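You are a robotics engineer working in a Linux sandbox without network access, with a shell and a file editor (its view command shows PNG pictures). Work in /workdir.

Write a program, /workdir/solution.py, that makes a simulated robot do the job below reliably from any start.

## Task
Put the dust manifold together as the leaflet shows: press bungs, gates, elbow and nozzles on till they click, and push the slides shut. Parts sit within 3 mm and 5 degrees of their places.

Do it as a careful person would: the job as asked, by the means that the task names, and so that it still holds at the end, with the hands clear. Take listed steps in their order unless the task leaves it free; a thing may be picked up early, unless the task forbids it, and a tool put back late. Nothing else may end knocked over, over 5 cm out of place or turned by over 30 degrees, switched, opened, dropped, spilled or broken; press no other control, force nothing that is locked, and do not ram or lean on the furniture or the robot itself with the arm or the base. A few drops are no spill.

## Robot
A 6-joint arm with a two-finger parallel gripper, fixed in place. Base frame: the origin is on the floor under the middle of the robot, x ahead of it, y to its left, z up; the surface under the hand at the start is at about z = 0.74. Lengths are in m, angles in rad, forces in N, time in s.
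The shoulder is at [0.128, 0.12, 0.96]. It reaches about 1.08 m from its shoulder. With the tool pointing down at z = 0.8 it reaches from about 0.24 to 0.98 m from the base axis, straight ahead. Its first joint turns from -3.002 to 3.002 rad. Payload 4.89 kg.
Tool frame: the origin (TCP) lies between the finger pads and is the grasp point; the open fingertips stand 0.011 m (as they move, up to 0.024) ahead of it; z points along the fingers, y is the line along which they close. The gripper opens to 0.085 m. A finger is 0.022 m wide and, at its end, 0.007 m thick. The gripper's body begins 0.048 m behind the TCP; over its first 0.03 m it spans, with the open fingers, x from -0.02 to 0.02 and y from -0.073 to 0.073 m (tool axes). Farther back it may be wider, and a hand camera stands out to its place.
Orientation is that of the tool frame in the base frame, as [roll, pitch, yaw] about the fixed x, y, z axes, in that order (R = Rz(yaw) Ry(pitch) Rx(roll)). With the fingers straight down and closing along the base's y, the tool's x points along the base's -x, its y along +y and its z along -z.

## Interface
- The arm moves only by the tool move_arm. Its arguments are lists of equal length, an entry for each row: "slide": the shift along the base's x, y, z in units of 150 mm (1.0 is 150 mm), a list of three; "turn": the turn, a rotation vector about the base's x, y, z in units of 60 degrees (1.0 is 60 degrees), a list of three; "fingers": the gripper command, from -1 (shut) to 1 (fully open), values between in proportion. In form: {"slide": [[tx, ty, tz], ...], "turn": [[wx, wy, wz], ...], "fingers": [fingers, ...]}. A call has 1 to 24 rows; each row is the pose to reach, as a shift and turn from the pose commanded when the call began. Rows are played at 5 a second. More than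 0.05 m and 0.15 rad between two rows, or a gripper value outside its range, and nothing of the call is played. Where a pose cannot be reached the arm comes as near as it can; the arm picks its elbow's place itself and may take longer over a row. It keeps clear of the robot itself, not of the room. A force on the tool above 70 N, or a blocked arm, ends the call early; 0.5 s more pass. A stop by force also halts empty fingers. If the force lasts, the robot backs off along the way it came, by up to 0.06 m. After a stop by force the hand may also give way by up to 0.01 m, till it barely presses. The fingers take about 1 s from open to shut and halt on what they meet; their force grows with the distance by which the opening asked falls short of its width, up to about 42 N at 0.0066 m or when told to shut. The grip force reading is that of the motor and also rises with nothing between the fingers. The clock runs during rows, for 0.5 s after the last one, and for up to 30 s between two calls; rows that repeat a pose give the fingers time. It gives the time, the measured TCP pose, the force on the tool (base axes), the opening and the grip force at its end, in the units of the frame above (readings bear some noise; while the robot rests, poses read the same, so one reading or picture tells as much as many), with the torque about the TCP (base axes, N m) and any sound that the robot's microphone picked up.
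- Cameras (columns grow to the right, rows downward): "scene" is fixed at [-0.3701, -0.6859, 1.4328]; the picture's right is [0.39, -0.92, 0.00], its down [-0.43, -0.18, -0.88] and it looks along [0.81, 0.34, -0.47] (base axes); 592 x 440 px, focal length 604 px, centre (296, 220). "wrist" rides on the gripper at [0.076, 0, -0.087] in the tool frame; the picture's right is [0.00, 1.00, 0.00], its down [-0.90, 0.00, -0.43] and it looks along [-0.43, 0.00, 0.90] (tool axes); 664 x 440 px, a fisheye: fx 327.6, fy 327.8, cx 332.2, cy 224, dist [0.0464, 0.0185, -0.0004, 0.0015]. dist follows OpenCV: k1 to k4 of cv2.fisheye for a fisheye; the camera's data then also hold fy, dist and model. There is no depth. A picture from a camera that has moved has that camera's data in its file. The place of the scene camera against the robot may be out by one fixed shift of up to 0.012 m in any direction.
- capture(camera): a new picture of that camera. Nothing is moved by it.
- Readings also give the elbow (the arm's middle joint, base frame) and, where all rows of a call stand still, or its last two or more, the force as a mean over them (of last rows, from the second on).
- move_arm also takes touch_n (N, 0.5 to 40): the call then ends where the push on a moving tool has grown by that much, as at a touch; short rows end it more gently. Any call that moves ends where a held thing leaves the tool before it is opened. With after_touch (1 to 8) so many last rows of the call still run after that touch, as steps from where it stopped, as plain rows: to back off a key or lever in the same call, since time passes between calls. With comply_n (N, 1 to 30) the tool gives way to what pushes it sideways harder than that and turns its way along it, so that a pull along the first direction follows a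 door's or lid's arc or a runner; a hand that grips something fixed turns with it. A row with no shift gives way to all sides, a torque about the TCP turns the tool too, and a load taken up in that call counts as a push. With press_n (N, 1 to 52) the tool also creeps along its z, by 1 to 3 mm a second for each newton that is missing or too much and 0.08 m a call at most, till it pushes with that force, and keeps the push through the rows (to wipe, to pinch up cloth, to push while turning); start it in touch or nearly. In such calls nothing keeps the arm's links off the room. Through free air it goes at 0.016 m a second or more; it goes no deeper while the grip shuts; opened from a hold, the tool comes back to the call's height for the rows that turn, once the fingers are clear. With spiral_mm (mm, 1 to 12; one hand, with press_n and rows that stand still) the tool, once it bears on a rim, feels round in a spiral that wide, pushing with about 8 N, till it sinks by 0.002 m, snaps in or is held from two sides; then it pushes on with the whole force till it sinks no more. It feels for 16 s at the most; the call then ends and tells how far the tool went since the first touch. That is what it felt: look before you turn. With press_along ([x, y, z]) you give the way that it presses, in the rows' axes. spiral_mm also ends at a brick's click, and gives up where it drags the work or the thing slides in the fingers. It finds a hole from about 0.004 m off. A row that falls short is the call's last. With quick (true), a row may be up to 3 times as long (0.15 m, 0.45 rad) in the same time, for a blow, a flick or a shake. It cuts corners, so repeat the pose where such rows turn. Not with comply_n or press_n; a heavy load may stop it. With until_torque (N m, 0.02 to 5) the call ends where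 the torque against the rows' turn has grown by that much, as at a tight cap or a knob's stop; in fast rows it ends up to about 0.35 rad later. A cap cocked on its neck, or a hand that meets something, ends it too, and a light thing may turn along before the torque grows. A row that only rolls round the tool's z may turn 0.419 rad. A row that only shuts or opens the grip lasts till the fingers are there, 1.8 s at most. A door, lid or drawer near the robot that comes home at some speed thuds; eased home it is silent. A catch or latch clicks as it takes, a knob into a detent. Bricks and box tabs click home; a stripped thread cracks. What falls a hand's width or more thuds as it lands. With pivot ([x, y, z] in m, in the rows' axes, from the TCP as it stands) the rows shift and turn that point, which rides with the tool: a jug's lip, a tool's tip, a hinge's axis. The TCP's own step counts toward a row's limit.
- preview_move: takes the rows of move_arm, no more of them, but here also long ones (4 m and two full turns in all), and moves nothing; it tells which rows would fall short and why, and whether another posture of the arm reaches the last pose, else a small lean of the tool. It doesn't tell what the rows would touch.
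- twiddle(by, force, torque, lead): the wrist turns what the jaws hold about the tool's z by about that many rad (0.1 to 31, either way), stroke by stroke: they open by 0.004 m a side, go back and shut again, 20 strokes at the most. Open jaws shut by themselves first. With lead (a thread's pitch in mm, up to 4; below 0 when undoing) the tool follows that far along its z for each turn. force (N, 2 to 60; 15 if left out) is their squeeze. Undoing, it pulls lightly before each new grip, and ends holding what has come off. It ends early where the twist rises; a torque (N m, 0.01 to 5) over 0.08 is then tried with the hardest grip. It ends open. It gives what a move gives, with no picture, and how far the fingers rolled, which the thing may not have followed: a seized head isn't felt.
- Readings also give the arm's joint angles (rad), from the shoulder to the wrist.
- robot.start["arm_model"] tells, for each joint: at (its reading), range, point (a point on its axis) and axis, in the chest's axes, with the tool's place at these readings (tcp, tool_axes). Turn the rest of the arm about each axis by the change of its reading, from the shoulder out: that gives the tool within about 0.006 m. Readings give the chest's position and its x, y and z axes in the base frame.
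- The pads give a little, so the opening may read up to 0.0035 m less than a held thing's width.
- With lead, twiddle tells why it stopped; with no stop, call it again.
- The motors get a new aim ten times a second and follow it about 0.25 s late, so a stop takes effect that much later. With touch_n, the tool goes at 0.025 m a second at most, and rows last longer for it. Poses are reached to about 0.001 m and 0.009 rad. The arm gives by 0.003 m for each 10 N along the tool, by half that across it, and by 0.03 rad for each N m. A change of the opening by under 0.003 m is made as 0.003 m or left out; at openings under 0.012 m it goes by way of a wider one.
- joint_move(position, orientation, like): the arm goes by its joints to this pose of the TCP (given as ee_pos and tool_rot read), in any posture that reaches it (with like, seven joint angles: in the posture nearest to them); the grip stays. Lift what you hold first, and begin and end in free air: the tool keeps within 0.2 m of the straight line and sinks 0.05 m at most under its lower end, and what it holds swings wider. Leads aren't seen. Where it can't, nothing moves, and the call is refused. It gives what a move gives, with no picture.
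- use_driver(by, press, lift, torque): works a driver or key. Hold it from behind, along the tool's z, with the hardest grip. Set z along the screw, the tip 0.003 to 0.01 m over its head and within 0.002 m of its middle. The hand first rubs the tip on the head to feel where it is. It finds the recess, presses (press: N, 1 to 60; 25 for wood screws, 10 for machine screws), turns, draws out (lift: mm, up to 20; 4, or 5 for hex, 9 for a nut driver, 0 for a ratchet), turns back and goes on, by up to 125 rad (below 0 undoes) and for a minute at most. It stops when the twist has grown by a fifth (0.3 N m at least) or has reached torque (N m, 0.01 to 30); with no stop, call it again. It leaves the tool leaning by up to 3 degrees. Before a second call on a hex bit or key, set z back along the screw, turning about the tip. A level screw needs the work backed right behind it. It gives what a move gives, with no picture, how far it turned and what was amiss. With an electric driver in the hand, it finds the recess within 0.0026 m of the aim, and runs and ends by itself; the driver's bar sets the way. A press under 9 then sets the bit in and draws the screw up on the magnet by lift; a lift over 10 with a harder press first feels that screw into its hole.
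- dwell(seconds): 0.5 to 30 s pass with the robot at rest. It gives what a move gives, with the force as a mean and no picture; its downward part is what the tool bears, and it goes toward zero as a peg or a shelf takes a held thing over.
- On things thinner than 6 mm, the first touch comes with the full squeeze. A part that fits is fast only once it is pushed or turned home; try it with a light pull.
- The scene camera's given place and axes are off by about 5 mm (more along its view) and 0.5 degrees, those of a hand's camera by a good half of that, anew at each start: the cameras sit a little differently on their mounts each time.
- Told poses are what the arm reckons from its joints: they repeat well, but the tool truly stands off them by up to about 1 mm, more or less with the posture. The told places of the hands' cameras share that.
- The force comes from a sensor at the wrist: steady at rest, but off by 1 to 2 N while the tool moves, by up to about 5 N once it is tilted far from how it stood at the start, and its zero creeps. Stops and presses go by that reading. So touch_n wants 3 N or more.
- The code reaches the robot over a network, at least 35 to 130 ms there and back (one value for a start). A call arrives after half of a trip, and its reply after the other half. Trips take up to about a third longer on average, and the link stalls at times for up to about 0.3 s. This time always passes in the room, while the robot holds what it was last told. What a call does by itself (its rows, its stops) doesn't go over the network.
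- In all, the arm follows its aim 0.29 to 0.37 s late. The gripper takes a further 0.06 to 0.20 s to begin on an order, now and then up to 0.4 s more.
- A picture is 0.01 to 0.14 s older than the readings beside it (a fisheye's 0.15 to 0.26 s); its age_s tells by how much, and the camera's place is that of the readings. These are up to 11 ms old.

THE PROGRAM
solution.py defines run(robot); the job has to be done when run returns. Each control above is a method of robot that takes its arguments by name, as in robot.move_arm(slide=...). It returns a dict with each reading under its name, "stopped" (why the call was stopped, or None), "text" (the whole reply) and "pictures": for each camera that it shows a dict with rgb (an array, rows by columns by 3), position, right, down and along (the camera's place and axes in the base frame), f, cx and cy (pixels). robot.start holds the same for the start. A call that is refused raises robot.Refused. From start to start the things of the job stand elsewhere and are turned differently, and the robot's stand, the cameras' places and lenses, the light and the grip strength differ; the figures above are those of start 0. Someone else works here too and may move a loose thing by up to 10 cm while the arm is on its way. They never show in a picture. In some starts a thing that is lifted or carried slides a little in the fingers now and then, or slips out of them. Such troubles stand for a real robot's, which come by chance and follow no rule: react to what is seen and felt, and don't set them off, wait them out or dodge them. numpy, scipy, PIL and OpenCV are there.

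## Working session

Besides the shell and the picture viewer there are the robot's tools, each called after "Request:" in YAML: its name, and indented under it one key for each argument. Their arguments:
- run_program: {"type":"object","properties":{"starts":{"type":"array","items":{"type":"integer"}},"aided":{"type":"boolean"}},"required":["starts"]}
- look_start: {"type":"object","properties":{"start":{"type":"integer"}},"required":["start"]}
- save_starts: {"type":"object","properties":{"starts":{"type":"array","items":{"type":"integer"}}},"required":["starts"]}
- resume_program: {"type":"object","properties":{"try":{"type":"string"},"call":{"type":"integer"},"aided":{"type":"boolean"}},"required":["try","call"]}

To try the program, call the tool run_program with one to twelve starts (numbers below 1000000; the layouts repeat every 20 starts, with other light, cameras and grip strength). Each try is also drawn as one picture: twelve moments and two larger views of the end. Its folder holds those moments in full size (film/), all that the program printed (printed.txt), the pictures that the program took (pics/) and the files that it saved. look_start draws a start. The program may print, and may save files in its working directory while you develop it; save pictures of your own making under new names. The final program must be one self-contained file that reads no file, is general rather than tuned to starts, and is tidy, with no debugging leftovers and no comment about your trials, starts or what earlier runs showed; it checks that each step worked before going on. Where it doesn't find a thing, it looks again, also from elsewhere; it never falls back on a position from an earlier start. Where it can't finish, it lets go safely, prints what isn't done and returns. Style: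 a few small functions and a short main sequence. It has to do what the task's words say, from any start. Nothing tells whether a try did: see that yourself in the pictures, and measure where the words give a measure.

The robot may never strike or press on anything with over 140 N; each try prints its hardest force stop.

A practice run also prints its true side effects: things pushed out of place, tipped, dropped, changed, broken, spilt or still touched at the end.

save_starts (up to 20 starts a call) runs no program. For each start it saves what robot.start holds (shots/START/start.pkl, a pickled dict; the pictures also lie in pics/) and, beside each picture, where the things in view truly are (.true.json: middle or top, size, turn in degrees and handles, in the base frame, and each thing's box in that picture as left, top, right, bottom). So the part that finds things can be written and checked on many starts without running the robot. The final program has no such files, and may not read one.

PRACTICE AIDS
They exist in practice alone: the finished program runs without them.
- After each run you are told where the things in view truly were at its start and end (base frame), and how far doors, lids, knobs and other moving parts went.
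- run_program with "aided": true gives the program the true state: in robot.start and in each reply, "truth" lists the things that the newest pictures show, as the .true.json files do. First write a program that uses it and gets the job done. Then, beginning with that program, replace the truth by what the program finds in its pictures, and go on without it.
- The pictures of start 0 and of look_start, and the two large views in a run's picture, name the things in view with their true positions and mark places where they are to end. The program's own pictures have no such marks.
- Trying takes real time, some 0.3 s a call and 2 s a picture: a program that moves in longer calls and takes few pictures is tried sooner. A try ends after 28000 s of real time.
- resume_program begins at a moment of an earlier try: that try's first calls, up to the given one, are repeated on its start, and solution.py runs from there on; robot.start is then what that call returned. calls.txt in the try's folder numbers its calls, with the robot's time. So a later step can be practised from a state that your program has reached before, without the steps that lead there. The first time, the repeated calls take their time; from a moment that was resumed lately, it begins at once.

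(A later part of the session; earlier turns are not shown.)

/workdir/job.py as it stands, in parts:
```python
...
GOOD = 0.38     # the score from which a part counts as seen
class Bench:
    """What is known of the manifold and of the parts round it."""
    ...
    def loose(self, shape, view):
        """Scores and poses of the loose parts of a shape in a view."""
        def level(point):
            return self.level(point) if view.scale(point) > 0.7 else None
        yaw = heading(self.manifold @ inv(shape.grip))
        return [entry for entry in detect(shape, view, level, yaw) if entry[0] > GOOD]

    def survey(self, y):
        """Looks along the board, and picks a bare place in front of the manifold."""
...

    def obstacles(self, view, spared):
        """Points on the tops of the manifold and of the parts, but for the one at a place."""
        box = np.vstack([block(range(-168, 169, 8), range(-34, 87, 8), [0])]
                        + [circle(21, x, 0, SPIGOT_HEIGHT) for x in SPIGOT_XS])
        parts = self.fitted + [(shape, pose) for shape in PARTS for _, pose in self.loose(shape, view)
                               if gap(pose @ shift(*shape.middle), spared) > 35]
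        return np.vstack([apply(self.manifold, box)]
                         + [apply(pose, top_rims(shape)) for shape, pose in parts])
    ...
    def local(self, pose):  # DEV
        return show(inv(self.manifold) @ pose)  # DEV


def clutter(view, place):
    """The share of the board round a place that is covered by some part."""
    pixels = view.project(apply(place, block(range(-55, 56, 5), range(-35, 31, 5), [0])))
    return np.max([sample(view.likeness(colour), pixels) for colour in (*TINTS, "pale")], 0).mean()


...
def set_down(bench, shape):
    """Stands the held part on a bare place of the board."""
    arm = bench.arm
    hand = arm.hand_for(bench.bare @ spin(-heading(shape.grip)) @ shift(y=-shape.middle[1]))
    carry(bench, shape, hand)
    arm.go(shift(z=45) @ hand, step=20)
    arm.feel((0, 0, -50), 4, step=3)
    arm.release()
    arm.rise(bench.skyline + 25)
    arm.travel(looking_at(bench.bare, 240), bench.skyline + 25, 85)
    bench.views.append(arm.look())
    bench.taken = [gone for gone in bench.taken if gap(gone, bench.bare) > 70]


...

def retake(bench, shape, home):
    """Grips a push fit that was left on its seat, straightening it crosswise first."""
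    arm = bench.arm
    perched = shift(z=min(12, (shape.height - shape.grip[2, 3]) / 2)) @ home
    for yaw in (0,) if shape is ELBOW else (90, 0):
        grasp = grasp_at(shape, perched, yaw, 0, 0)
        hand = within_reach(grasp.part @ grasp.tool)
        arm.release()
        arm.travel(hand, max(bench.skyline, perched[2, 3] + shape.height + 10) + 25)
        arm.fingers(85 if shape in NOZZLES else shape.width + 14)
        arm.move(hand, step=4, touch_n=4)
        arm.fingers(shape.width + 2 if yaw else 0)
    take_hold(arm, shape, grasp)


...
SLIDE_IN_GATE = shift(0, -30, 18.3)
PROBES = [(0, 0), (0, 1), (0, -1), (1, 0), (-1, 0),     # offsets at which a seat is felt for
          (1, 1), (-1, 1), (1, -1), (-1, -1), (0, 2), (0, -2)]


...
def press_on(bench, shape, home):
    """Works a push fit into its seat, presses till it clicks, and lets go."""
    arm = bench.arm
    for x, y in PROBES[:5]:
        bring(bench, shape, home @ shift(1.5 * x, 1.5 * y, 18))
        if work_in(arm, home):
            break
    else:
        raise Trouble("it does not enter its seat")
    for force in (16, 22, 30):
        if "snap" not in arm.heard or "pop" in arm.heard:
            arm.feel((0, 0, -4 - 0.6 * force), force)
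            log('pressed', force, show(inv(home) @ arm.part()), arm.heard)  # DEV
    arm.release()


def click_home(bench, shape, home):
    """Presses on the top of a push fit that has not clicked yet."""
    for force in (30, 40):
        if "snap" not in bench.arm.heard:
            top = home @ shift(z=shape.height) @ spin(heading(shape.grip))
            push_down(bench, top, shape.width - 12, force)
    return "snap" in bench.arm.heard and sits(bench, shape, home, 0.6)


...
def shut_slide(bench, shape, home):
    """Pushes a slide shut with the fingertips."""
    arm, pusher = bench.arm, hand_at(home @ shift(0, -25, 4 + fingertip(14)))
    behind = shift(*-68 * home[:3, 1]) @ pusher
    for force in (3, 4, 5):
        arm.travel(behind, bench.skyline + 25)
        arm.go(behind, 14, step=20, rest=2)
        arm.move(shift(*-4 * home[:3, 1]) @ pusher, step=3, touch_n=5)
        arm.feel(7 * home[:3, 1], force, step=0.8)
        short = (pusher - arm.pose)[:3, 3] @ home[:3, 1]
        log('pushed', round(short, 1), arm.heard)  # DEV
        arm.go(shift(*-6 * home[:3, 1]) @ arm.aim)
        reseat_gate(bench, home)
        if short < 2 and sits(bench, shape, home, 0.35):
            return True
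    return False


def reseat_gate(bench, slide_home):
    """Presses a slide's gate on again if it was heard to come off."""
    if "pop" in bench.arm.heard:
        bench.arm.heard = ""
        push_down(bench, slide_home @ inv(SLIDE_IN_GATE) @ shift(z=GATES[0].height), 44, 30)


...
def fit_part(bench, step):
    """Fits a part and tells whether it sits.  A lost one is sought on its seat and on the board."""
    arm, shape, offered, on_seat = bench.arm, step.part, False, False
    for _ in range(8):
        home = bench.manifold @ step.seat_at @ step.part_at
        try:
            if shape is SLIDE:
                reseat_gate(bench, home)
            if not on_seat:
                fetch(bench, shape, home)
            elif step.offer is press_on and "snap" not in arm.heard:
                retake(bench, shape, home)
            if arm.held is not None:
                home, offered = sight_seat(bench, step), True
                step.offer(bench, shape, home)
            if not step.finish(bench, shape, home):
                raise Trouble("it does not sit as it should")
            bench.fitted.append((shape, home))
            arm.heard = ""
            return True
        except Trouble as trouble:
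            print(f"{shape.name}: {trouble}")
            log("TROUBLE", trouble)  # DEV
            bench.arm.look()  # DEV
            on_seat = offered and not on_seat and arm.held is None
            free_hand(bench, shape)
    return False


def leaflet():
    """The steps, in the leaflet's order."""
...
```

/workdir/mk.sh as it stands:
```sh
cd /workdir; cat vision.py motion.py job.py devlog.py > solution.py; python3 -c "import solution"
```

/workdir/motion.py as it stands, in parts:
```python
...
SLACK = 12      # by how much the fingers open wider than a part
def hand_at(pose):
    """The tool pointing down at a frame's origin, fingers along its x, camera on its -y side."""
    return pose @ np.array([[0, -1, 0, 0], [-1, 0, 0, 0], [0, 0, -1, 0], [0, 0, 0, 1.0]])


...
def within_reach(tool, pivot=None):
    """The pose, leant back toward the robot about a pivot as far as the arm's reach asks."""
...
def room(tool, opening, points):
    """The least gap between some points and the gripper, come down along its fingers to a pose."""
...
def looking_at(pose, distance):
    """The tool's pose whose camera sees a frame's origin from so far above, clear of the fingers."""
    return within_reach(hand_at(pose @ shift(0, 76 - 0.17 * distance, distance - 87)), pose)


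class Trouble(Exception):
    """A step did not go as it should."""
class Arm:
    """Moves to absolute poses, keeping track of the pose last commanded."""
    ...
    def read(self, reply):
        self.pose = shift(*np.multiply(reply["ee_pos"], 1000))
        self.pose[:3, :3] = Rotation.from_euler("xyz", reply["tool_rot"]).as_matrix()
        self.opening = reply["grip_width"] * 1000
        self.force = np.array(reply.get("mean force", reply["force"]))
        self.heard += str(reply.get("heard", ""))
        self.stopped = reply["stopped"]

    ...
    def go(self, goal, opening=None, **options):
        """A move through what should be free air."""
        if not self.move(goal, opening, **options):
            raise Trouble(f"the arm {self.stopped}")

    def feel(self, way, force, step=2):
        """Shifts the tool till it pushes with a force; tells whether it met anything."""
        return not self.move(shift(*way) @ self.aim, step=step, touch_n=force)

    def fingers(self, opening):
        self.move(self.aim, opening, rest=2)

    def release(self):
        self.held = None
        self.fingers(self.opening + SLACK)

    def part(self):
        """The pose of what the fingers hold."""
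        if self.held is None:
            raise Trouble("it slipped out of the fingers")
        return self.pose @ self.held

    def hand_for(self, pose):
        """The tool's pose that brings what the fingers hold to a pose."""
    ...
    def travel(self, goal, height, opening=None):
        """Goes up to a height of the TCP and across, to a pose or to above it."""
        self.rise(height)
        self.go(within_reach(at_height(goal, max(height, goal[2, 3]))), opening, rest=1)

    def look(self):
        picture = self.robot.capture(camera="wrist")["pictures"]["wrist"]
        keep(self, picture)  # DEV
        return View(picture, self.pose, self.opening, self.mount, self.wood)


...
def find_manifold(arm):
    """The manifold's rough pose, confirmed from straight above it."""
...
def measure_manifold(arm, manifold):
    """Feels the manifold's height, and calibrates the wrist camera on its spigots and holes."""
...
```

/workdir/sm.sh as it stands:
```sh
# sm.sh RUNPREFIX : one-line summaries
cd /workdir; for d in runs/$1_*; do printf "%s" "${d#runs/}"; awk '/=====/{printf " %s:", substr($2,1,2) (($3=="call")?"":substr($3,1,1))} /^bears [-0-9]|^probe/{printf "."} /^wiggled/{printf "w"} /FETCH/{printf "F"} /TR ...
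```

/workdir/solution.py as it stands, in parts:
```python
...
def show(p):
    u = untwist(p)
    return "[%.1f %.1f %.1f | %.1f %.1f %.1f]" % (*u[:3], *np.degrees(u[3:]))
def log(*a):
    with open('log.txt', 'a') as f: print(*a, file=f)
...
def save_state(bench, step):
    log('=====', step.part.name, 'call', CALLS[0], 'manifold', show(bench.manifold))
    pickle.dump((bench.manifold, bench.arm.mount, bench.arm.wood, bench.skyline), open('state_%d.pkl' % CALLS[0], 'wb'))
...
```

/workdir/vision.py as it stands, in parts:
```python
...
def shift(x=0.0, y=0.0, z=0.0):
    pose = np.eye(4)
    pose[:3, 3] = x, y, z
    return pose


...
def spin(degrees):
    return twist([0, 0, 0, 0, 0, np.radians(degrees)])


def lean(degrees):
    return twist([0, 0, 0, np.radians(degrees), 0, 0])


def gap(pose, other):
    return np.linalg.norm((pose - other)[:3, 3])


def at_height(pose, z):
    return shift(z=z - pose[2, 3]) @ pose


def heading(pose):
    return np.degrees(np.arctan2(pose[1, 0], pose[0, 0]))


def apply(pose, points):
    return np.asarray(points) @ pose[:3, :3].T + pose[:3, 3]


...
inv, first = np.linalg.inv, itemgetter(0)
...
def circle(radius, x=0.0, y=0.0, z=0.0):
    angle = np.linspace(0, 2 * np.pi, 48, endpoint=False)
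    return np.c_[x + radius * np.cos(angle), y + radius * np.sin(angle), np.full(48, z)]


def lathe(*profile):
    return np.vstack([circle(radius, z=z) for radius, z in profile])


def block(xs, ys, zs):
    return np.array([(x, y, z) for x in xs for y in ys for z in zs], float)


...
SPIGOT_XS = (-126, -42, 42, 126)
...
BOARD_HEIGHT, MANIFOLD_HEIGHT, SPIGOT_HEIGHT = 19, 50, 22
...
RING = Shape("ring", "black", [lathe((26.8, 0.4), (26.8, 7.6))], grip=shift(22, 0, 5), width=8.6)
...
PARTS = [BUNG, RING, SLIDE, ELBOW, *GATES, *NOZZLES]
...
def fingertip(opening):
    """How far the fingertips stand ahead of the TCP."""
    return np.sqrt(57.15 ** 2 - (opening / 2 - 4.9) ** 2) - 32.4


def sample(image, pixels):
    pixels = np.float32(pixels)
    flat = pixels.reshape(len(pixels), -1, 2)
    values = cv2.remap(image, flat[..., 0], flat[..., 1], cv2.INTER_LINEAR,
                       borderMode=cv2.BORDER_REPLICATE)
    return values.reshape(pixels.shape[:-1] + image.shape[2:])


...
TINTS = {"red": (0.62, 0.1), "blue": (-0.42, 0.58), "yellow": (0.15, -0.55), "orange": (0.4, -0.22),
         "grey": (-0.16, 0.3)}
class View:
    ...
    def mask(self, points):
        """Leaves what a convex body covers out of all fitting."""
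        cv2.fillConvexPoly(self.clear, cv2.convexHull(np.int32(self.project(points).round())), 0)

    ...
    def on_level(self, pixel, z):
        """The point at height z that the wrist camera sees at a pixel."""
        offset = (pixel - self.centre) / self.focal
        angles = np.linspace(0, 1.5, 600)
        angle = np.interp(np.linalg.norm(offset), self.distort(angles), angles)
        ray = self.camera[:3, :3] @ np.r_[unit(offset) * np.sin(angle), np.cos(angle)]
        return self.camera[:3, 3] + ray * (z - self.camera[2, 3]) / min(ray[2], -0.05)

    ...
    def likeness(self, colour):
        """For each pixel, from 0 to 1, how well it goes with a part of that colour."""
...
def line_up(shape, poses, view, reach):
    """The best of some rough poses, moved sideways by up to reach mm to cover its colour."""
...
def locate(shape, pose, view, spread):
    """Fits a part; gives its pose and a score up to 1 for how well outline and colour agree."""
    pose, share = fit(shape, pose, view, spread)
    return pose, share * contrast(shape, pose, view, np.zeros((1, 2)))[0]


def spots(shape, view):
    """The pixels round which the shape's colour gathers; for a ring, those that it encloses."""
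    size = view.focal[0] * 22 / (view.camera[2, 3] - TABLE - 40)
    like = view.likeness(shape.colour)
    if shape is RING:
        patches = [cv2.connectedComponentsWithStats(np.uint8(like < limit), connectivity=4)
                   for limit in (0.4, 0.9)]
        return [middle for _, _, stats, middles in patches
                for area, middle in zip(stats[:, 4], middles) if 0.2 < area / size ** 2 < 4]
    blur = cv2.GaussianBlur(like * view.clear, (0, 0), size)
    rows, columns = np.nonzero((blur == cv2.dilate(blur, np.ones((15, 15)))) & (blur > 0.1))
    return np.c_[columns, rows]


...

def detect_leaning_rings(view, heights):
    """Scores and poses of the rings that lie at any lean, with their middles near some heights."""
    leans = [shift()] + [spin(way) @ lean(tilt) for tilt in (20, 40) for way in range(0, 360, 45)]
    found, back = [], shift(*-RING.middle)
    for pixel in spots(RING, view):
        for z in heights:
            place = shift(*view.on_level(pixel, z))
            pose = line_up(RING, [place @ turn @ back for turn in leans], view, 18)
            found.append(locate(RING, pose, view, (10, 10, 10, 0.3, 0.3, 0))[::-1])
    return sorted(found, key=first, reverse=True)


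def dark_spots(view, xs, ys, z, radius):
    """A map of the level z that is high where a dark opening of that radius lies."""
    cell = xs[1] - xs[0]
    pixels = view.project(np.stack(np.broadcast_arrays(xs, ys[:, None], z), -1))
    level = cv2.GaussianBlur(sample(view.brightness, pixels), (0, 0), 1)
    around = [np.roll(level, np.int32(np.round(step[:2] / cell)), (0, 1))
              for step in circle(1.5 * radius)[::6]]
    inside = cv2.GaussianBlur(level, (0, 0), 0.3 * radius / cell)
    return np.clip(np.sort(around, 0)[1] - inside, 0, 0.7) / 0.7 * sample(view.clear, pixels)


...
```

View /workdir/v/a.png

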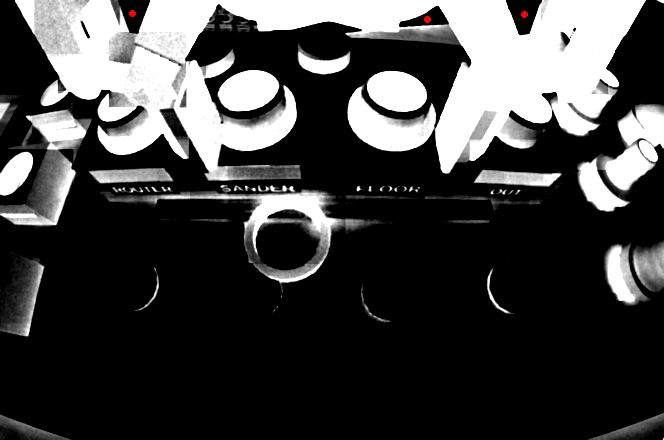

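```bash
cd /workdir; python3 - <<'E'
v=open('vision.py').read()
v=v.replace("for limit in (0.4, 0.9)]","for limit in (0.15, 0.4, 0.9)]")
old=v[v.index("def detect_leaning_rings"):v.index("def dark_spots(")]
new='''def detect_leaning_rings(view, heights):
    """Scores and poses of the rings that lie at any lean, their middles near one of some heights."""
    leans = [shift()] + [spin(way) @ lean(tilt) for tilt in (20, 40) for way in range(0, 360, 45)]

    def ring_at(pixel, z):
        poses = [shift(*view.on_level(pixel, z)) @ turn @ shift(*-RING.middle) for turn in leans]
        return locate(RING, line_up(RING, poses, view, 18), view, (10, 10, 10, 0.3, 0.3, 0))[::-1]

    return [max((ring_at(pixel, z) for z in heights), key=first) for pixel in spots(RING, view)]


'''
open('vision.py','w').write(v.replace(old,new))

m=open('motion.py').read()
m=m.replace('''        self.fingers(self.opening + SLACK)

''','''        self.fingers(self.opening + SLACK)
        if self.opening < 30:
            self.fingers(40)    # strips off a ring, should it cling to a finger

    def clicked(self):
        """Whether more has been heard to snap on than to come off."""
        return self.heard.count("snap") > self.heard.count("pop")

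''')
open('motion.py','w').write(m)

j=open('job.py').read()
j=j.replace('''    def obstacles(self''','''    def stray_ring(self, views):
        """The pose of a ring that lies neither flat on the bench nor round a spigot, or None."""
        flat = [pose for view in views for score, pose in self.loose(RING, view) if score > 0.75]
        spigots, found = [self.manifold @ shift(x) for x in SPIGOT_XS], []
        for view in views:
            for spigot in spigots:
                view.mask(apply(spigot, lathe((21.5, 0), (21.5, SPIGOT_HEIGHT + 1))))
            for pose in (pose for shape, pose in self.fitted if shape is RING):
                view.mask(apply(pose, 1.06 * RING.solids[0]))
            found += detect_leaning_rings(view, self.manifold[2, 3] + np.array([-40, 12]))
        for score, pose in sorted(found, key=first, reverse=True):
            x, y, z = apply(inv(self.manifold) @ pose, RING.middle)
            floor = 0 if abs(x) < 168 and -34 < y < 86 else -MANIFOLD_HEIGHT
            if (score > GOOD and abs(x) < 390 and -206 < y < 114 and -3 < z - floor < 36
                    and all(gap(at_height(pose, at[2, 3]), at) > 10 for at in flat + spigots)):
                log('stray', '%.2f' % score, self.local(pose @ shift(z=4)))  # DEV
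                return pose
        return None

    def obstacles(self''')
j=j.replace('for colour in (*TINTS, "pale")], 0).mean()','for colour in colours], 0).mean()').replace('''    return np.max([sample(view.likeness(colour), pixels)''','''    colours = {shape.colour for shape in PARTS}
    return np.max([sample(view.likeness(colour), pixels)''')
j=j.replace('''def retake(''','''def pinches(bench, ring):
    """Poses of the upright hand astride the wall of a leaning ring, the highest first."""
    hands = []
    for wall in sorted(apply(ring, circle(22)[::4]), key=lambda point: -point[2]):
        x, y, _ = (wall - ring[:3, 3]) @ bench.manifold[:3, :3]
        yaw = heading(bench.manifold) + (np.degrees(np.arctan2(y, x)) + 90) % 180 - 90
        hands.append(within_reach(hand_at(shift(*wall) @ spin(yaw) @ shift(z=fingertip(24)))))
    return hands


def rescue_ring(bench):
    """Looks for a ring that has fallen askew and lays it on a bare place; tells whether it did."""
    arm = bench.arm
    bench.survey(-40)
    ring = bench.stray_ring(bench.views)
    for misses in range(5):
        if ring is not None:
            arm.travel(looking_at(at_height(ring, 0) @ shift(), 190), bench.skyline + 50, 85)
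            view = arm.look()
            ring = bench.stray_ring([view])
        if ring is None:
            break
        others = bench.obstacles(view, ring)
        hand = sorted(pinches(bench, ring), key=lambda at: -min(room(at, 24, others), 2))[misses]
        arm.travel(hand, bench.skyline + 50, 24)
        arm.go(shift(z=25) @ hand, step=20, rest=1)
        arm.feel((0, 0, -27), 4)
        arm.fingers(6)
        log('pinch', bench.local(hand), 'room %.1f' % room(hand, 24, others), 'short %.1f' % (arm.pose - hand)[2, 3], 'w %.1f' % arm.opening)  # DEV
        if RING.width - 1.5 < arm.opening < RING.width + 6:
            arm.held = inv(hand_at(RING.grip @ shift(z=fingertip(RING.width))))
            arm.travel(hand_at(bench.bare), bench.skyline + 75)
            set_down(bench, RING)
            return True
        arm.release()
    return False


def retake(''')
j=j.replace("looking_at(at_height(ring, 0) @ shift(), 190)","looking_at(shift(*(ring - bench.manifold)[:3, 3]) @ bench.manifold, 190)")
j=j.replace('''    arm.release()
    arm.fingers(40)     # strips it off, should it cling to the inner finger
''','''    arm.release()
''')
j=j.replace('''PROBES = [(0, 0), (0, 1), (0, -1), (1, 0), (-1, 0),     # offsets at which a seat is felt for
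          (1, 1), (-1, 1), (1, -1), (-1, -1), (0, 2), (0, -2)]
''','''PROBES = sorted(block(*[(0, 1, -1, 2, -2)] * 2, [0])[:, :2], key=np.linalg.norm)    # round a seat
''')
j=j.replace('''if "snap" not in arm.heard or "pop" in arm.heard:''','''if not arm.clicked():''').replace('''if "snap" not in bench.arm.heard:''','''if not bench.arm.clicked():''').replace('''step.offer is press_on and "snap" not in arm.heard:''','''step.offer is press_on and not arm.clicked():''')
j=j.replace('''    for _ in range(8):
        home = bench''','''    for attempt in range(8):
        home = bench''').replace('''                reseat_gate(bench, home)
            if not on_seat:''','''                reseat_gate(bench, home)
            if shape is RING and attempt and rescue_ring(bench):
                on_seat = False
            if not on_seat:''')
open('job.py','w').write(j)
E
cat > x4.py <<'E'


# practice harness: lets go of parts on the way
DROP = dict(n=None); _play = Arm.play
def _dropping(self, poses, **o):
    if DROP['n'] is not None and self.held is not None and gap(poses[-1], self.aim) > 15 and not o:
        DROP['n'] -= 1
        if DROP['n'] < 0:
            DROP['n'] = None; k = int(RNG.integers(len(poses) // 3, len(poses))) + 1
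            _play(self, poses[:k]); log('DROP at', show(inv(DROP['m']) @ self.part()))
            self.held = None; self.asked = self.opening + 14; _play(self, poses[k - 1:k + 1] + [poses[min(k, len(poses) - 1)]])
            raise Trouble('dropped')
    return _play(self, poses, **o)
Arm.play = _dropping
def run(robot):
    global RNG
    RNG = np.random.default_rng(int(robot.start['pictures']['scene']['rgb'].sum()))
    arm, steps = Arm(robot), leaflet()
    bench = Bench(arm, measure_manifold(arm, find_manifold(arm)))
    for done, step in enumerate(steps[:LAST]):
        save_state(bench, step)
        DROP.update(m=bench.manifold, n=int(RNG.choice(CALLS_)) if WHICH else None)
        if not fit_part(bench, step):
            print('failed at', done); return
    print('all ok')
E
sh mk.sh; sed 's/LAST/6/; s/CALLS_/[1, 1, 2]/; s/WHICH/step.part is RING/' x4.py >> solution.py; python3 -c "
import solution as s; print([tuple(p) for p in s.PROBES][:13])"; sed -i 's|/FETCH/{printf "F"}|/FETCH/{printf "F"} /^DROP/{printf "X"} /^pinch/{printf "R"}|' sm.sh
```

```text
[(np.float64(0.0), np.float64(0.0)), (np.float64(0.0), np.float64(1.0)), (np.float64(0.0), np.float64(-1.0)), (np.float64(1.0), np.float64(0.0)), (np.float64(-1.0), np.float64(0.0)), (np.float64(1.0), np.float64(1.0)), (np.float64(1.0), np.float64(-1.0)), (np.float64(-1.0), np.float64(1.0)), (np.float64(-1.0), np.float64(-1.0)), (np.float64(0.0), np.float64(2.0)), (np.float64(0.0), np.float64(-2.0)), (np.float64(2.0), np.float64(0.0)), (np.float64(-2.0), np.float64(0.0))]
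```

Request:
run_program:
  starts: [0,1,3,4,5,8]

```text
start 0: the program ran to its end; ended at 784 s after 444 calls; force stops 0; side effects: none; picture: runs/036_start0/film.png
truly, at the start (base frame, m): sealing ring middle [0.718, -0.159, 0.763], turned -135.0 degrees; sealing ring middle [0.659, -0.218, 0.763], turned -135.0 degrees; sealing ring middle [0.6, -0.277, 0.763], turned -135.0 degrees; sealing ring middle [0.54, -0.337, 0.763], turned -135.0 degrees; gate slide middle [0.975, -0.119, 0.768], turned -135.0 degrees; gate slide middle [0.9, -0.045, 0.768], turned -135.0 degrees; gate slide middle [0.826, 0.029, 0.768], turned -135.0 degrees; red gate middle [0.852, -0.124, 0.779], turned -135.0 degrees; red hose nozzle middle [0.569, -0.534, 0.789], turned -135.0 degrees; blue gate middle [0.788, -0.06, 0.779], turned -135.0 degrees; blue hose nozzle middle [0.513, -0.477, 0.789], turned -135.0 degrees; yellow gate middle [0.916, -0.188, 0.779], turned -135.0 degrees; yellow hose nozzle middle [0.456, -0.421, 0.789], turned -135.0 degrees; pipe elbow middle [0.493, -0.585, 0.797], turned 135.0 degrees; bung middle [0.424, -0.516, 0.772], turned -135.0 degrees; bung middle [0.371, -0.463, 0.772], turned -135.0 degrees
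truly, at the end (base frame, m): sealing ring middle [0.667, -0.346, 0.813], turned -151.0 degrees; sealing ring middle [0.727, -0.287, 0.813], turned -129.0 degrees; sealing ring middle [0.46, -0.455, 0.785], turned -135.0 degrees; sealing ring middle [0.786, -0.227, 0.813], turned -130.0 degrees; gate slide middle [0.975, -0.119, 0.768], turned -135.0 degrees; gate slide middle [0.9, -0.045, 0.768], turned -135.0 degrees; gate slide middle [0.826, 0.029, 0.768], turned -135.0 degrees; red gate middle [0.852, -0.124, 0.779], turned -135.0 degrees; red hose nozzle middle [0.569, -0.534, 0.789], turned -135.0 degrees; blue gate middle [0.788, -0.06, 0.779], turned -135.0 degrees; blue hose nozzle middle [0.513, -0.477, 0.789], turned -139.0 degrees; yellow gate middle [0.916, -0.188, 0.779], turned -135.0 degrees; yellow hose nozzle middle [0.455, -0.42, 0.789], turned -136.0 degrees; pipe elbow middle [0.493, -0.585, 0.797], turned 135.0 degrees; bung middle [0.737, -0.357, 0.811], turned -135.0 degrees; bung middle [0.797, -0.297, 0.811], turned -135.0 degrees
ring: dropped
ring: dropped
ring: the fingers did not come down beside its wall
ring: dropped
ring: it is nowhere to be seen
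ring: it is nowhere to be seen
ring: it is nowhere to be seen
ring: it is nowhere to be seen
ring: it is nowhere to be seen
ring: it is nowhere to be seen
ring: it is nowhere to be seen
ring: it is nowhere to be seen
failed at 5

start 1: the program ran to its end; ended at 556 s after 342 calls; force stops 0; side effects: none; picture: runs/036_start1/film.png
truly, at the start (base frame, m): sealing ring middle [0.683, -0.123, 0.763], turned -135.0 degrees; sealing ring middle [0.624, -0.183, 0.763], turned -135.0 degrees; sealing ring middle [0.564, -0.242, 0.763], turned -135.0 degrees; sealing ring middle [0.505, -0.301, 0.763], turned -135.0 degrees; gate slide middle [0.939, -0.084, 0.768], turned -135.0 degrees; gate slide middle [0.865, -0.01, 0.768], turned -135.0 degrees; gate slide middle [0.791, 0.065, 0.768], turned -135.0 degrees; red gate middle [0.817, -0.089, 0.779], turned -135.0 degrees; red hose nozzle middle [0.534, -0.499, 0.789], turned -135.0 degrees; blue gate middle [0.753, -0.025, 0.779], turned -135.0 degrees; blue hose nozzle middle [0.477, -0.442, 0.789], turned -135.0 degrees; yellow gate middle [0.88, -0.152, 0.779], turned -135.0 degrees; yellow hose nozzle middle [0.421, -0.385, 0.789], turned -135.0 degrees; pipe elbow middle [0.458, -0.55, 0.797], turned 135.0 degrees; bung middle [0.389, -0.481, 0.772], turned -135.0 degrees; bung middle [0.336, -0.428, 0.772], turned -135.0 degrees
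truly, at the end (base frame, m): sealing ring middle [0.692, -0.251, 0.813], turned -141.0 degrees; sealing ring middle [0.751, -0.191, 0.813], turned -139.0 degrees; sealing ring middle [0.573, -0.37, 0.813], turned -151.0 degrees; sealing ring middle [0.632, -0.31, 0.813], turned -45.0 degrees; gate slide middle [0.939, -0.084, 0.768], turned -135.0 degrees; gate slide middle [0.865, -0.01, 0.768], turned -135.0 degrees; gate slide middle [0.791, 0.064, 0.768], turned -135.0 degrees; red gate middle [0.817, -0.089, 0.779], turned -135.0 degrees; red hose nozzle middle [0.534, -0.499, 0.789], turned -135.0 degrees; blue gate middle [0.753, -0.025, 0.779], turned -135.0 degrees; blue hose nozzle middle [0.477, -0.442, 0.789], turned -135.0 degrees; yellow gate middle [0.88, -0.152, 0.779], turned -135.0 degrees; yellow hose nozzle middle [0.421, -0.385, 0.789], turned -135.0 degrees; pipe elbow middle [0.458, -0.55, 0.797], turned 135.0 degrees; bung middle [0.702, -0.321, 0.811], turned -135.0 degrees; bung middle [0.762, -0.261, 0.811], turned -135.0 degrees
ring: dropped
ring: dropped
ring: the fingers did not come down beside its wall
ring: the fingers did not come down beside its wall
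ring: the fingers did not come down beside its wall
ring: dropped
ring: the arm stopped in row 5: the held thing left the tool; the commanded pose is now the measured one
ring: dropped
all ok

start 3: the program ran to its end; ended at 577 s after 342 calls; force stops 0; side effects: none; picture: runs/036_start3/film.png
truly, at the start (base frame, m): sealing ring middle [0.683, -0.194, 0.763], turned -135.0 degrees; sealing ring middle [0.624, -0.253, 0.763], turned -135.0 degrees; sealing ring middle [0.564, -0.313, 0.763], turned -135.0 degrees; sealing ring middle [0.505, -0.372, 0.763], turned -135.0 degrees; gate slide middle [0.939, -0.155, 0.768], turned -135.0 degrees; gate slide middle [0.865, -0.08, 0.768], turned -135.0 degrees; gate slide middle [0.791, -0.006, 0.768], turned -135.0 degrees; red gate middle [0.817, -0.159, 0.779], turned -135.0 degrees; red hose nozzle middle [0.534, -0.569, 0.789], turned -135.0 degrees; blue gate middle [0.753, -0.095, 0.779], turned -135.0 degrees; blue hose nozzle middle [0.477, -0.513, 0.789], turned -135.0 degrees; yellow gate middle [0.88, -0.223, 0.779], turned -135.0 degrees; yellow hose nozzle middle [0.421, -0.456, 0.789], turned -135.0 degrees; pipe elbow middle [0.458, -0.62, 0.797], turned 135.0 degrees; bung middle [0.389, -0.552, 0.772], turned -135.0 degrees; bung middle [0.336, -0.499, 0.772], turned -135.0 degrees
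truly, at the end (base frame, m): sealing ring middle [0.572, -0.44, 0.813], turned -174.0 degrees; sealing ring middle [0.632, -0.38, 0.813], turned 136.0 degrees; sealing ring middle [0.691, -0.322, 0.813], turned -140.0 degrees; sealing ring middle [0.752, -0.262, 0.813], turned -91.0 degrees; gate slide middle [0.939, -0.155, 0.768], turned -135.0 degrees; gate slide middle [0.865, -0.08, 0.768], turned -135.0 degrees; gate slide middle [0.791, -0.006, 0.768], turned -135.0 degrees; red gate middle [0.817, -0.159, 0.779], turned -135.0 degrees; red hose nozzle middle [0.534, -0.569, 0.789], turned -135.0 degrees; blue gate middle [0.753, -0.095, 0.779], turned -135.0 degrees; blue hose nozzle middle [0.477, -0.513, 0.789], turned -135.0 degrees; yellow gate middle [0.88, -0.223, 0.779], turned -135.0 degrees; yellow hose nozzle middle [0.421, -0.456, 0.789], turned -135.0 degrees; pipe elbow middle [0.458, -0.62, 0.797], turned 135.0 degrees; bung middle [0.702, -0.391, 0.811], turned -135.0 degrees; bung middle [0.762, -0.332, 0.811], turned -135.0 degrees
ring: dropped
ring: dropped
ring: dropped
ring: dropped
all ok

start 4: the program ran to its end; ended at 1512 s after 806 calls; force stops 0; side effects: none; picture: runs/036_start4/film.png
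truly, at the start (base frame, m): sealing ring middle [0.86, -0.158, 0.763], turned -135.0 degrees; sealing ring middle [0.8, -0.218, 0.763], turned -135.0 degrees; sealing ring middle [0.741, -0.277, 0.763], turned -135.0 degrees; sealing ring middle [0.682, -0.337, 0.763], turned -135.0 degrees; gate slide middle [1.116, -0.119, 0.768], turned -135.0 degrees; gate slide middle [1.042, -0.045, 0.768], turned -135.0 degrees; gate slide middle [0.968, 0.029, 0.768], turned -135.0 degrees; red gate middle [0.993, -0.124, 0.779], turned -135.0 degrees; red hose nozzle middle [0.711, -0.534, 0.789], turned -135.0 degrees; blue gate middle [0.93, -0.06, 0.779], turned -135.0 degrees; blue hose nozzle middle [0.654, -0.477, 0.789], turned -135.0 degrees; yellow gate middle [1.057, -0.187, 0.779], turned -135.0 degrees; yellow hose nozzle middle [0.598, -0.421, 0.789], turned -135.0 degrees; pipe elbow middle [0.634, -0.585, 0.797], turned 135.0 degrees; bung middle [0.566, -0.516, 0.772], turned -135.0 degrees; bung middle [0.513, -0.463, 0.772], turned -135.0 degrees
truly, at the end (base frame, m): sealing ring middle [0.808, -0.346, 0.813], turned -175.0 degrees; sealing ring middle [0.867, -0.286, 0.813], turned -134.0 degrees; sealing ring middle [0.937, -0.296, 0.813], turned -73.0 degrees; gate slide middle [1.116, -0.119, 0.768], turned -135.0 degrees; gate slide middle [1.042, -0.045, 0.768], turned -135.0 degrees; gate slide middle [0.968, 0.029, 0.768], turned -135.0 degrees; red gate middle [0.993, -0.124, 0.779], turned -135.0 degrees; red hose nozzle middle [0.711, -0.534, 0.789], turned -135.0 degrees; blue gate middle [0.93, -0.06, 0.779], turned -135.0 degrees; blue hose nozzle middle [0.654, -0.477, 0.789], turned -135.0 degrees; yellow gate middle [1.057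, -0.187, 0.779], turned -135.0 degrees; yellow hose nozzle middle [0.598, -0.421, 0.789], turned -135.0 degrees; pipe elbow middle [0.634, -0.585, 0.797], turned 135.0 degrees; bung middle [0.878, -0.356, 0.811], turned -135.0 degrees; bung middle [0.937, -0.296, 0.811], turned -135.0 degrees; dust manifold kit board middle [0.806, -0.283, 0.754], turned -135.0 degrees
ring: dropped
ring: the arm stopped in row 6: the held thing left the tool; the commanded pose is now the measured one
ring: dropped
ring: dropped
ring: it is nowhere to be seen
ring: it is nowhere to be seen
ring: it is nowhere to be seen
ring: it is nowhere to be seen
ring: it is nowhere to be seen
ring: it is nowhere to be seen
ring: it is nowhere to be seen
ring: dropped
failed at 5

start 5: the program ran to its end; ended at 522 s after 299 calls; force stops 0; side effects: none; picture: runs/036_start5/film.png
truly, at the start (base frame, m): sealing ring middle [0.683, -0.123, 0.763], turned -135.0 degrees; sealing ring middle [0.624, -0.183, 0.763], turned -135.0 degrees; sealing ring middle [0.564, -0.242, 0.763], turned -135.0 degrees; sealing ring middle [0.505, -0.301, 0.763], turned -135.0 degrees; gate slide middle [0.939, -0.084, 0.768], turned -135.0 degrees; gate slide middle [0.865, -0.01, 0.768], turned -135.0 degrees; gate slide middle [0.791, 0.065, 0.768], turned -135.0 degrees; red gate middle [0.817, -0.089, 0.779], turned -135.0 degrees; red hose nozzle middle [0.534, -0.499, 0.789], turned -135.0 degrees; blue gate middle [0.753, -0.025, 0.779], turned -135.0 degrees; blue hose nozzle middle [0.477, -0.442, 0.789], turned -135.0 degrees; yellow gate middle [0.88, -0.152, 0.779], turned -135.0 degrees; yellow hose nozzle middle [0.421, -0.385, 0.789], turned -135.0 degrees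; pipe elbow middle [0.458, -0.55, 0.797], turned 135.0 degrees; bung middle [0.389, -0.481, 0.772], turned -135.0 degrees; bung middle [0.336, -0.428, 0.772], turned -135.0 degrees
truly, at the end (base frame, m): sealing ring middle [0.572, -0.369, 0.813], turned -133.0 degrees; sealing ring middle [0.632, -0.311, 0.813], turned 135.0 degrees; sealing ring middle [0.691, -0.25, 0.813], turned 126.0 degrees; sealing ring middle [0.751, -0.191, 0.813], turned -132.0 degrees; gate slide middle [0.939, -0.084, 0.768], turned -135.0 degrees; gate slide middle [0.865, -0.01, 0.768], turned -135.0 degrees; gate slide middle [0.791, 0.064, 0.768], turned -135.0 degrees; red gate middle [0.817, -0.089, 0.779], turned -135.0 degrees; red hose nozzle middle [0.534, -0.499, 0.789], turned -135.0 degrees; blue gate middle [0.753, -0.025, 0.779], turned -135.0 degrees; blue hose nozzle middle [0.477, -0.442, 0.789], turned -135.0 degrees; yellow gate middle [0.88, -0.152, 0.779], turned -135.0 degrees; yellow hose nozzle middle [0.421, -0.385, 0.789], turned -135.0 degrees; pipe elbow middle [0.458, -0.55, 0.797], turned 135.0 degrees; bung middle [0.702, -0.321, 0.811], turned -135.0 degrees; bung middle [0.762, -0.261, 0.811], turned -128.0 degrees
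bung: it has moved
ring: dropped
ring: dropped
ring: the fingers did not come down beside its wall
ring: dropped
ring: dropped
all ok

start 8: the program ran to its end; ended at 556 s after 334 calls; force stops 0; side effects: none; picture: runs/036_start8/film.png
truly, at the start (base frame, m): sealing ring middle [0.718, -0.159, 0.763], turned -135.0 degrees; sealing ring middle [0.659, -0.218, 0.763], turned -135.0 degrees; sealing ring middle [0.6, -0.277, 0.763], turned -135.0 degrees; sealing ring middle [0.54, -0.337, 0.763], turned -135.0 degrees; gate slide middle [0.975, -0.119, 0.768], turned -135.0 degrees; gate slide middle [0.9, -0.045, 0.768], turned -135.0 degrees; gate slide middle [0.826, 0.029, 0.768], turned -135.0 degrees; red gate middle [0.852, -0.124, 0.779], turned -135.0 degrees; red hose nozzle middle [0.569, -0.534, 0.789], turned -135.0 degrees; blue gate middle [0.788, -0.06, 0.779], turned -135.0 degrees; blue hose nozzle middle [0.513, -0.477, 0.789], turned -135.0 degrees; yellow gate middle [0.916, -0.188, 0.779], turned -135.0 degrees; yellow hose nozzle middle [0.456, -0.421, 0.789], turned -135.0 degrees; pipe elbow middle [0.493, -0.585, 0.797], turned 135.0 degrees; bung middle [0.424, -0.516, 0.772], turned -135.0 degrees; bung middle [0.371, -0.463, 0.772], turned -135.0 degrees
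truly, at the end (base frame, m): sealing ring middle [0.608, -0.405, 0.813], turned -135.0 degrees; sealing ring middle [0.667, -0.346, 0.813], turned -126.0 degrees; sealing ring middle [0.726, -0.287, 0.813], turned -135.0 degrees; sealing ring middle [0.785, -0.227, 0.813], turned -59.0 degrees; gate slide middle [0.975, -0.119, 0.768], turned -135.0 degrees; gate slide middle [0.9, -0.045, 0.768], turned -135.0 degrees; gate slide middle [0.826, 0.029, 0.768], turned -135.0 degrees; red gate middle [0.852, -0.124, 0.779], turned -135.0 degrees; red hose nozzle middle [0.569, -0.534, 0.789], turned -135.0 degrees; blue gate middle [0.788, -0.06, 0.779], turned -135.0 degrees; blue hose nozzle middle [0.513, -0.477, 0.789], turned -135.0 degrees; yellow gate middle [0.916, -0.188, 0.779], turned -135.0 degrees; yellow hose nozzle middle [0.456, -0.421, 0.789], turned -135.0 degrees; pipe elbow middle [0.493, -0.585, 0.797], turned 135.0 degrees; bung middle [0.737, -0.356, 0.811], turned -135.0 degrees; bung middle [0.796, -0.297, 0.811], turned -135.0 degrees
ring: dropped
ring: dropped
ring: dropped
ring: the fingers did not come down beside its wall
ring: dropped
all ok
```

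```bash
cd /workdir; sh sm.sh 036; for s in 0 1 3 4 5 8; do echo "--- $s"; grep -E '^(DROP|stray|pinch|TROUBLE|=====)' runs/036_start$s/log.txt | sed -e 's/ manifold.*//' -e 's/TROUBLE/T/' -e 's/\.[0-9]\([] ]\)/\1/g' | grep -v 'T dropped' | uniq | cut -c1-90 | tr '\n' ';' | sed 's/=====/\n/g' | grep ring; done
```

```text
036_start0 bu:.w bu:.w ri:XT(0.4)(0.5)D ri:XTT. ri:XT. ri:TTTTTTTT
036_start1 bu:. bu:. ri:XT. ri:XT(0.49)(0.54)D(0.37)(0.5)D(0.34)(0.35)D ri:TTTRXT.(0.47)(0.43)D ri:TXT....
036_start3 bu:. bu:. ri:XTRR. ri:XTRR. ri:XTR. ri:XTR.(0.53)(0.49)D
036_start4 bu:. bu:.w ri:XTTR. ri:XTRRRRR(0.5)(0.54)D(0.46)(0.57)D ri:XTR.(0.62)(0.54)D ri:TRRRRRTRRRRRTRRRRRTRRRRRTRRRRRTRRRRRTRRRXT
036_start5 bu:T. bu:. ri:XT ri:XTTRRR. ri:XTR. ri:XT
036_start8 bu:. bu:.w ri:XTRRRR.(0.4)(0.35)D ri:XT ri:XTTR. ri:XT(0.51)(0.57)D(0.5)(0.57)D(0.41)(0.53)D(0.38)(0.47)D
--- 0
 ring call 66;DROP at [-126 0 34 | 0 0 -0];
 ring call 102;DROP at [5 24 34 | -0 0 -0];T the fingers did not come down beside its wall;
 ring call 167;DROP at [90 24 33 | -0 -0 0];stray 0.41 [267 -69 -25 | 50 -24 -42];
 ring call 234;T it is nowhere to be seen;
--- 1
 ring call 62;DROP at [37 -44 33 | -0 -0 0];
 ring call 109;DROP at [-41 -0 34 | 0 -0 0];
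 ring call 163;T the fingers did not come down beside its wall;stray 0.86 [57 -93 -25 | -7 3 136];stray 0.62 [47 -91 -39 | 16 2 0];pinch [28 -80 -15 | 92 -154 -0] room 7 short -2 w 9.1;DROP at [-22 -162 79 | -0 0 -0];
 ring call 268;T the arm stopped in row 5: the held thing left the tool; the commanded pose is now the me;DROP at [40 -96 0 | -0 -0 -0];
--- 3
 ring call 63;DROP at [-20 -9 34 | -0 -0 -0];stray 0.71 [-18 -10 16 | 24 21 45];stray 0.72 [-20 -10 19 | 19 -26 -46];pinch [-0 -6 52 | 139 -113 0] room 5 short -2 w 5.3;stray 0.79 [-18 -10 17 | 24 21 45];pinch [-33 4 49 | 67 -167 -0] room 3 short -2 w 9.2;
 ring call 135;DROP at [6 25 34 | -0 -0 -0];stray 0.80 [3 21 18 | 21 -30 -5];stray 0.84 [6 22 21 | 22 29 87];pinch [-14 22 54 | 126 -128 -0] room 8 short -1 w 6.7;stray 0.95 [2 21 19 | 30 -20 -44];pinch [22 25 52 | 137 -116 0] room 6 short -1 w 9.7;
 ring call 207;DROP at [90 23 34 | -0 -0 0];stray 0.92 [88 25 12 | 14 -27 -132];stray 0.98 [91 24 15 | 14 -28 -132];pinch [86 2 39 | 178 -26 0] room 6 short -2 w 7.6;
 ring call 270;DROP at [144 13 34 | -0 -0 0];stray 0.81 [146 12 16 | 7 36 90];stray 0.85 [146 12 18 | 23 34 129];pinch [131 -2 50 | 166 -67 0] room 4 short -1 w 9.2;
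--- 4
 ring call 68;DROP at [-49 6 33 | -0 -0 0];T the arm stopped in row 6: the held thing left the tool; the commanded pose is now the me;stray 0.75 [-86 58 9 | 76 -11 -31];stray 0.71 [-81 24 19 | 20 -15 -45];pinch [-65 39 49 | -166 68 0] room 11 short -2 w 8.7;
 ring call 154;DROP at [-42 -0 34 | 0 -0 -0];stray 0.95 [-86 57 12 | 13 -4 -88];stray 0.80 [-85 56 10 | 13 -11 -45];pinch [-64 61 37 | -139 110 6] room -1 short 2 w 5.3;stray 0.85 [-83 57 4 | -0 -1 -90];pinch [-72 38 25 | 45 -174 -0] room -10 short 14 w 5.3;stray 0.84 [-82 56 4 | -0 -2 -90];pinch [-93 76 24 | 45 -171 -14] room -10 short 17 w 5.9;stray 0.86 [-83 57 4 | -0 -1 -90];pinch [-104 57 24 | -125 126 10] room -11 short 16 w 5.3;stray 0.87 [-82 57 4 | 0 -1 -90];pinch [-101 68 23 | -88 155 14] room -11 short 17 w 6.8;
 ring call 244;DROP at [63 10 34 | -0 0 -0];stray 0.86 [64 10 16 | 25 31 128];stray 0.87 [64 9 17 | 25 31 128];pinch [49 -4 50 | 166 -67 0] room 3 short -1 w 9.3;
 ring call 316;T it is nowhere to be seen;stray 0.77 [-84 59 5 | 1 0 134];stray 0.88 [-83 58 4 | -0 -2 -90];pinch [-64 47 25 | -89 156 0] room -10 short 13 w 5.3;stray 0.89 [-83 58 4 | -0 -1 -90];pinch [-64 47 25 | -89 156 0] room -10 short 14 w 5.3;stray 0.87 [-83 58 4 | -0 -1 -90];pinch [-105 58 24 | -125 126 10] room -11 short 16 w 6.8;stray 0.87 [-83 58 4 | -1 -2 -90];pinch [-105 58 25 | -125 126 10] room -11 short 15 w 5.9;stray 0.89 [-83 58 4 | -1 -1 -90];pinch [-82 80 24 | -171 0 6] room -11 short 17 w 5.3;T it is nowhere to be seen;stray 0.78 [-83 60 3 | -0 1 134];stray 0.87 [-83 58 4 | -1 -1 -90];pinch [-64 47 25 | -89 156 0] room -10 short 13 w 5.6;stray 0.86 [-83 58 4 | -0 -0 -45];pinch [-99 74 24 | 67 -165 -15] room -10 short 17 w 6.8;stray 0.87 [-84 58 4 | -0 -1 -90];pinch [-73 39 25 | 45 -174 -0] room -10 short 14 w 5.6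;stray 0.87 [-83 58 4 | -0 1 134];pinch [-68 42 24 | 68 -166 -0] room -11 short 14 w 5.6;stray 0.89 [-83 58 4 | -0 -1 -90];pinch [-105 58 24 | -125 126 10] room -11 short 16 w 6.5;T it is nowhere to be seen;stray 0.77 [-84 59 5 | 1 0 134];stray 0.87 [-83 58 4 | -0 -1 -90];pinch [-102 47 24 | -153 89 6] room -10 short 14 w 5.3;stray 0.87 [-83 58 4 | 0 -1 -90];pinch [-94 77 24 | 45 -171 -14] room -10 short 17 w 6.5;stray 0.88 [-83 58 4 | -0 -1 -90];pinch [-94 77 23 | 45 -171 -14] room -10 short 17 w 6.5;stray 0.84 [-83 58 4 | -1 0 134];pinch [-104 64 24 | -108 141 12] room -11 short 16 w 5.9;stray 0.87 [-83 58 4 | -1 2 134];pinch [-104 64 24 | -108 141 12] room -11 short 16 w 5.9;T it is nowhere to be seen;stray 0.78 [-84 60 4 | 1 0 134];stray 0.89 [-83 58 4 | -1 -1 -90];pinch [-105 58 24 | -125 126 10] room -10 short 15 w 5.9;stray 0.84 [-83 58 3 | -0 -1 -45];pinch [-98 74 23 | 67 -165 -15] room -11 short 17 w 5.6;stray 0.87 [-83 59 3 | 0 -1 -90];pinch [-61 58 24 | -126 126 4] room -11 short 14 w 5.3;stray 0.89 [-83 58 4 | -0 -1 -90];pinch [-94 77 24 | 45 -171 -14] room -11 short 17 w 5.6;stray 0.88 [-83 58 4 | -1 -1 -90];pinch [-94 77 24 | 45 -171 -14] room -11 short 17 w 5.9;T it is nowhere to be seen;stray 0.77 [-84 59 5 | 1 0 134];stray 0.86 [-83 58 4 | -1 -1 -90];pinch [-94 77 24 | 45 -171 -14] room -10 short 16 w 5.6;stray 0.88 [-83 58 4 | -0 -1 -90];pinch [-102 69 24 | -88 155 14] room -10 short 17 w 6.8;stray 0.88 [-83 58 4 | -0 -1 -90];pinch [-102 69 24 | -88 155 14] room -11 short 17 w 6.5;stray 0.88 [-83 58 4 | -0 -2 -90];pinch [-94 77 23 | 45 -171 -14] room -10 short 17 w 6.5;stray 0.87 [-83 58 4 | -1 2 134];pinch [-62 52 25 | -109 142 2] room -11 short 13 w 6.8;T it is nowhere to be seen;stray 0.77 [-84 60 4 | 0 0 134];stray 0.86 [-83 58 4 | -0 -1 -45];pinch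 [-62 52 24 | -108 142 2] room -10 short 14 w 5.9;stray 0.88 [-83 58 4 | -0 -1 -90];pinch [-102 47 24 | -153 89 6] room -10 short 14 w 6.5;stray 0.87 [-83 59 4 | 0 -1 -90];pinch [-94 39 24 | -172 46 2] room -11 short 14 w 5.3;stray 0.89 [-83 58 4 | 0 -1 -90];pinch [-105 58 23 | -125 126 10] room -11 short 16 w 5.6;stray 0.88 [-83 58 4 | -1 -1 -90];pinch [-94 39 25 | -172 46 2] room -11 short 13 w 5.6;T it is nowhere to be seen;stray 0.77 [-84 59 4 | 0 1 134];stray 0.87 [-83 58 4 | -0 -1 -90];pinch [-102 47 24 | -153 89 6] room -10 short 14 w 5.6;stray 0.88 [-83 58 4 | -0 -1 -90];pinch [-94 77 23 | 45 -171 -14] room -10 short 17 w 5.3;stray 0.86 [-83 58 4 | -0 -1 -90];pinch [-64 47 24 | -89 156 0] room -11 short 14 w 7.1;DROP at [-0 -161 34 | -0 0 -0];
--- 5
 ring call 81;DROP at [-126 1 34 | -0 -0 -0];
 ring call 108;DROP at [23 -36 34 | -0 -0 0];stray 0.47 [130 44 14 | 1 -62 -168];T the fingers did not come down beside its wall;stray 0.84 [-70 -94 -15 | 57 -22 -74];stray 0.48 [-43 -96 -40 | 22 -1 -86];pinch [-25 -85 -12 | 157 -88 0] room 12 short 2 w 6.4;stray 0.48 [-43 -96 -34 | -9 10 1];pinch [-54 -115 -8 | 174 -43 0] room 33 short -0 w 5.6;stray 0.49 [-40 -94 -35 | 8 18 90];pinch [-52 -114 -9 | 174 -43 0] room 31 short -2 w 9.2;
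 ring call 209;DROP at [90 25 33 | -0 -0 0];stray 0.94 [88 26 11 | 17 -25 -131];stray 0.99 [91 26 14 | 16 -25 -132];pinch [87 4 38 | 178 -25 0] room 5 short -2 w 10.4;
 ring call 272;DROP at [126 -0 34 | -0 -0 0];
--- 8
 ring call 64;DROP at [-78 24 33 | -0 -0 -0];stray 0.94 [-81 23 17 | 30 -21 -46];stray 0.84 [-78 22 20 | 21 25 88];pinch [-99 22 52 | 126 -127 -0] room 6 short -1 w 6.5;stray 0.87 [-79 22 20 | 21 25 88];pinch [-97 11 51 | 158 -85 0] room 4 short -2 w 6.1;stray 0.87 [-79 22 20 | 21 24 88];pinch [-98 33 50 | 85 -158 -0] room 10 short -2 w 5.5;stray 0.81 [-79 22 19 | 20 22 88];pinch [-91 41 44 | 42 -174 -0] room 6 short -1 w 9.7;
 ring call 163;DROP at [-42 1 34 | -0 -0 -0];
 ring call 190;DROP at [67 5 33 | -0 0 -0];T the fingers did not come down beside its wall;stray 0.98 [-122 -96 -32 | 28 11 83];stray 0.82 [-126 -95 -36 | -0 -0 134];pinch [-105 -89 -16 | 142 -109 0] room 21 short -1 w 9.1;
 ring call 271;DROP at [126 0 34 | -0 -0 0];
```

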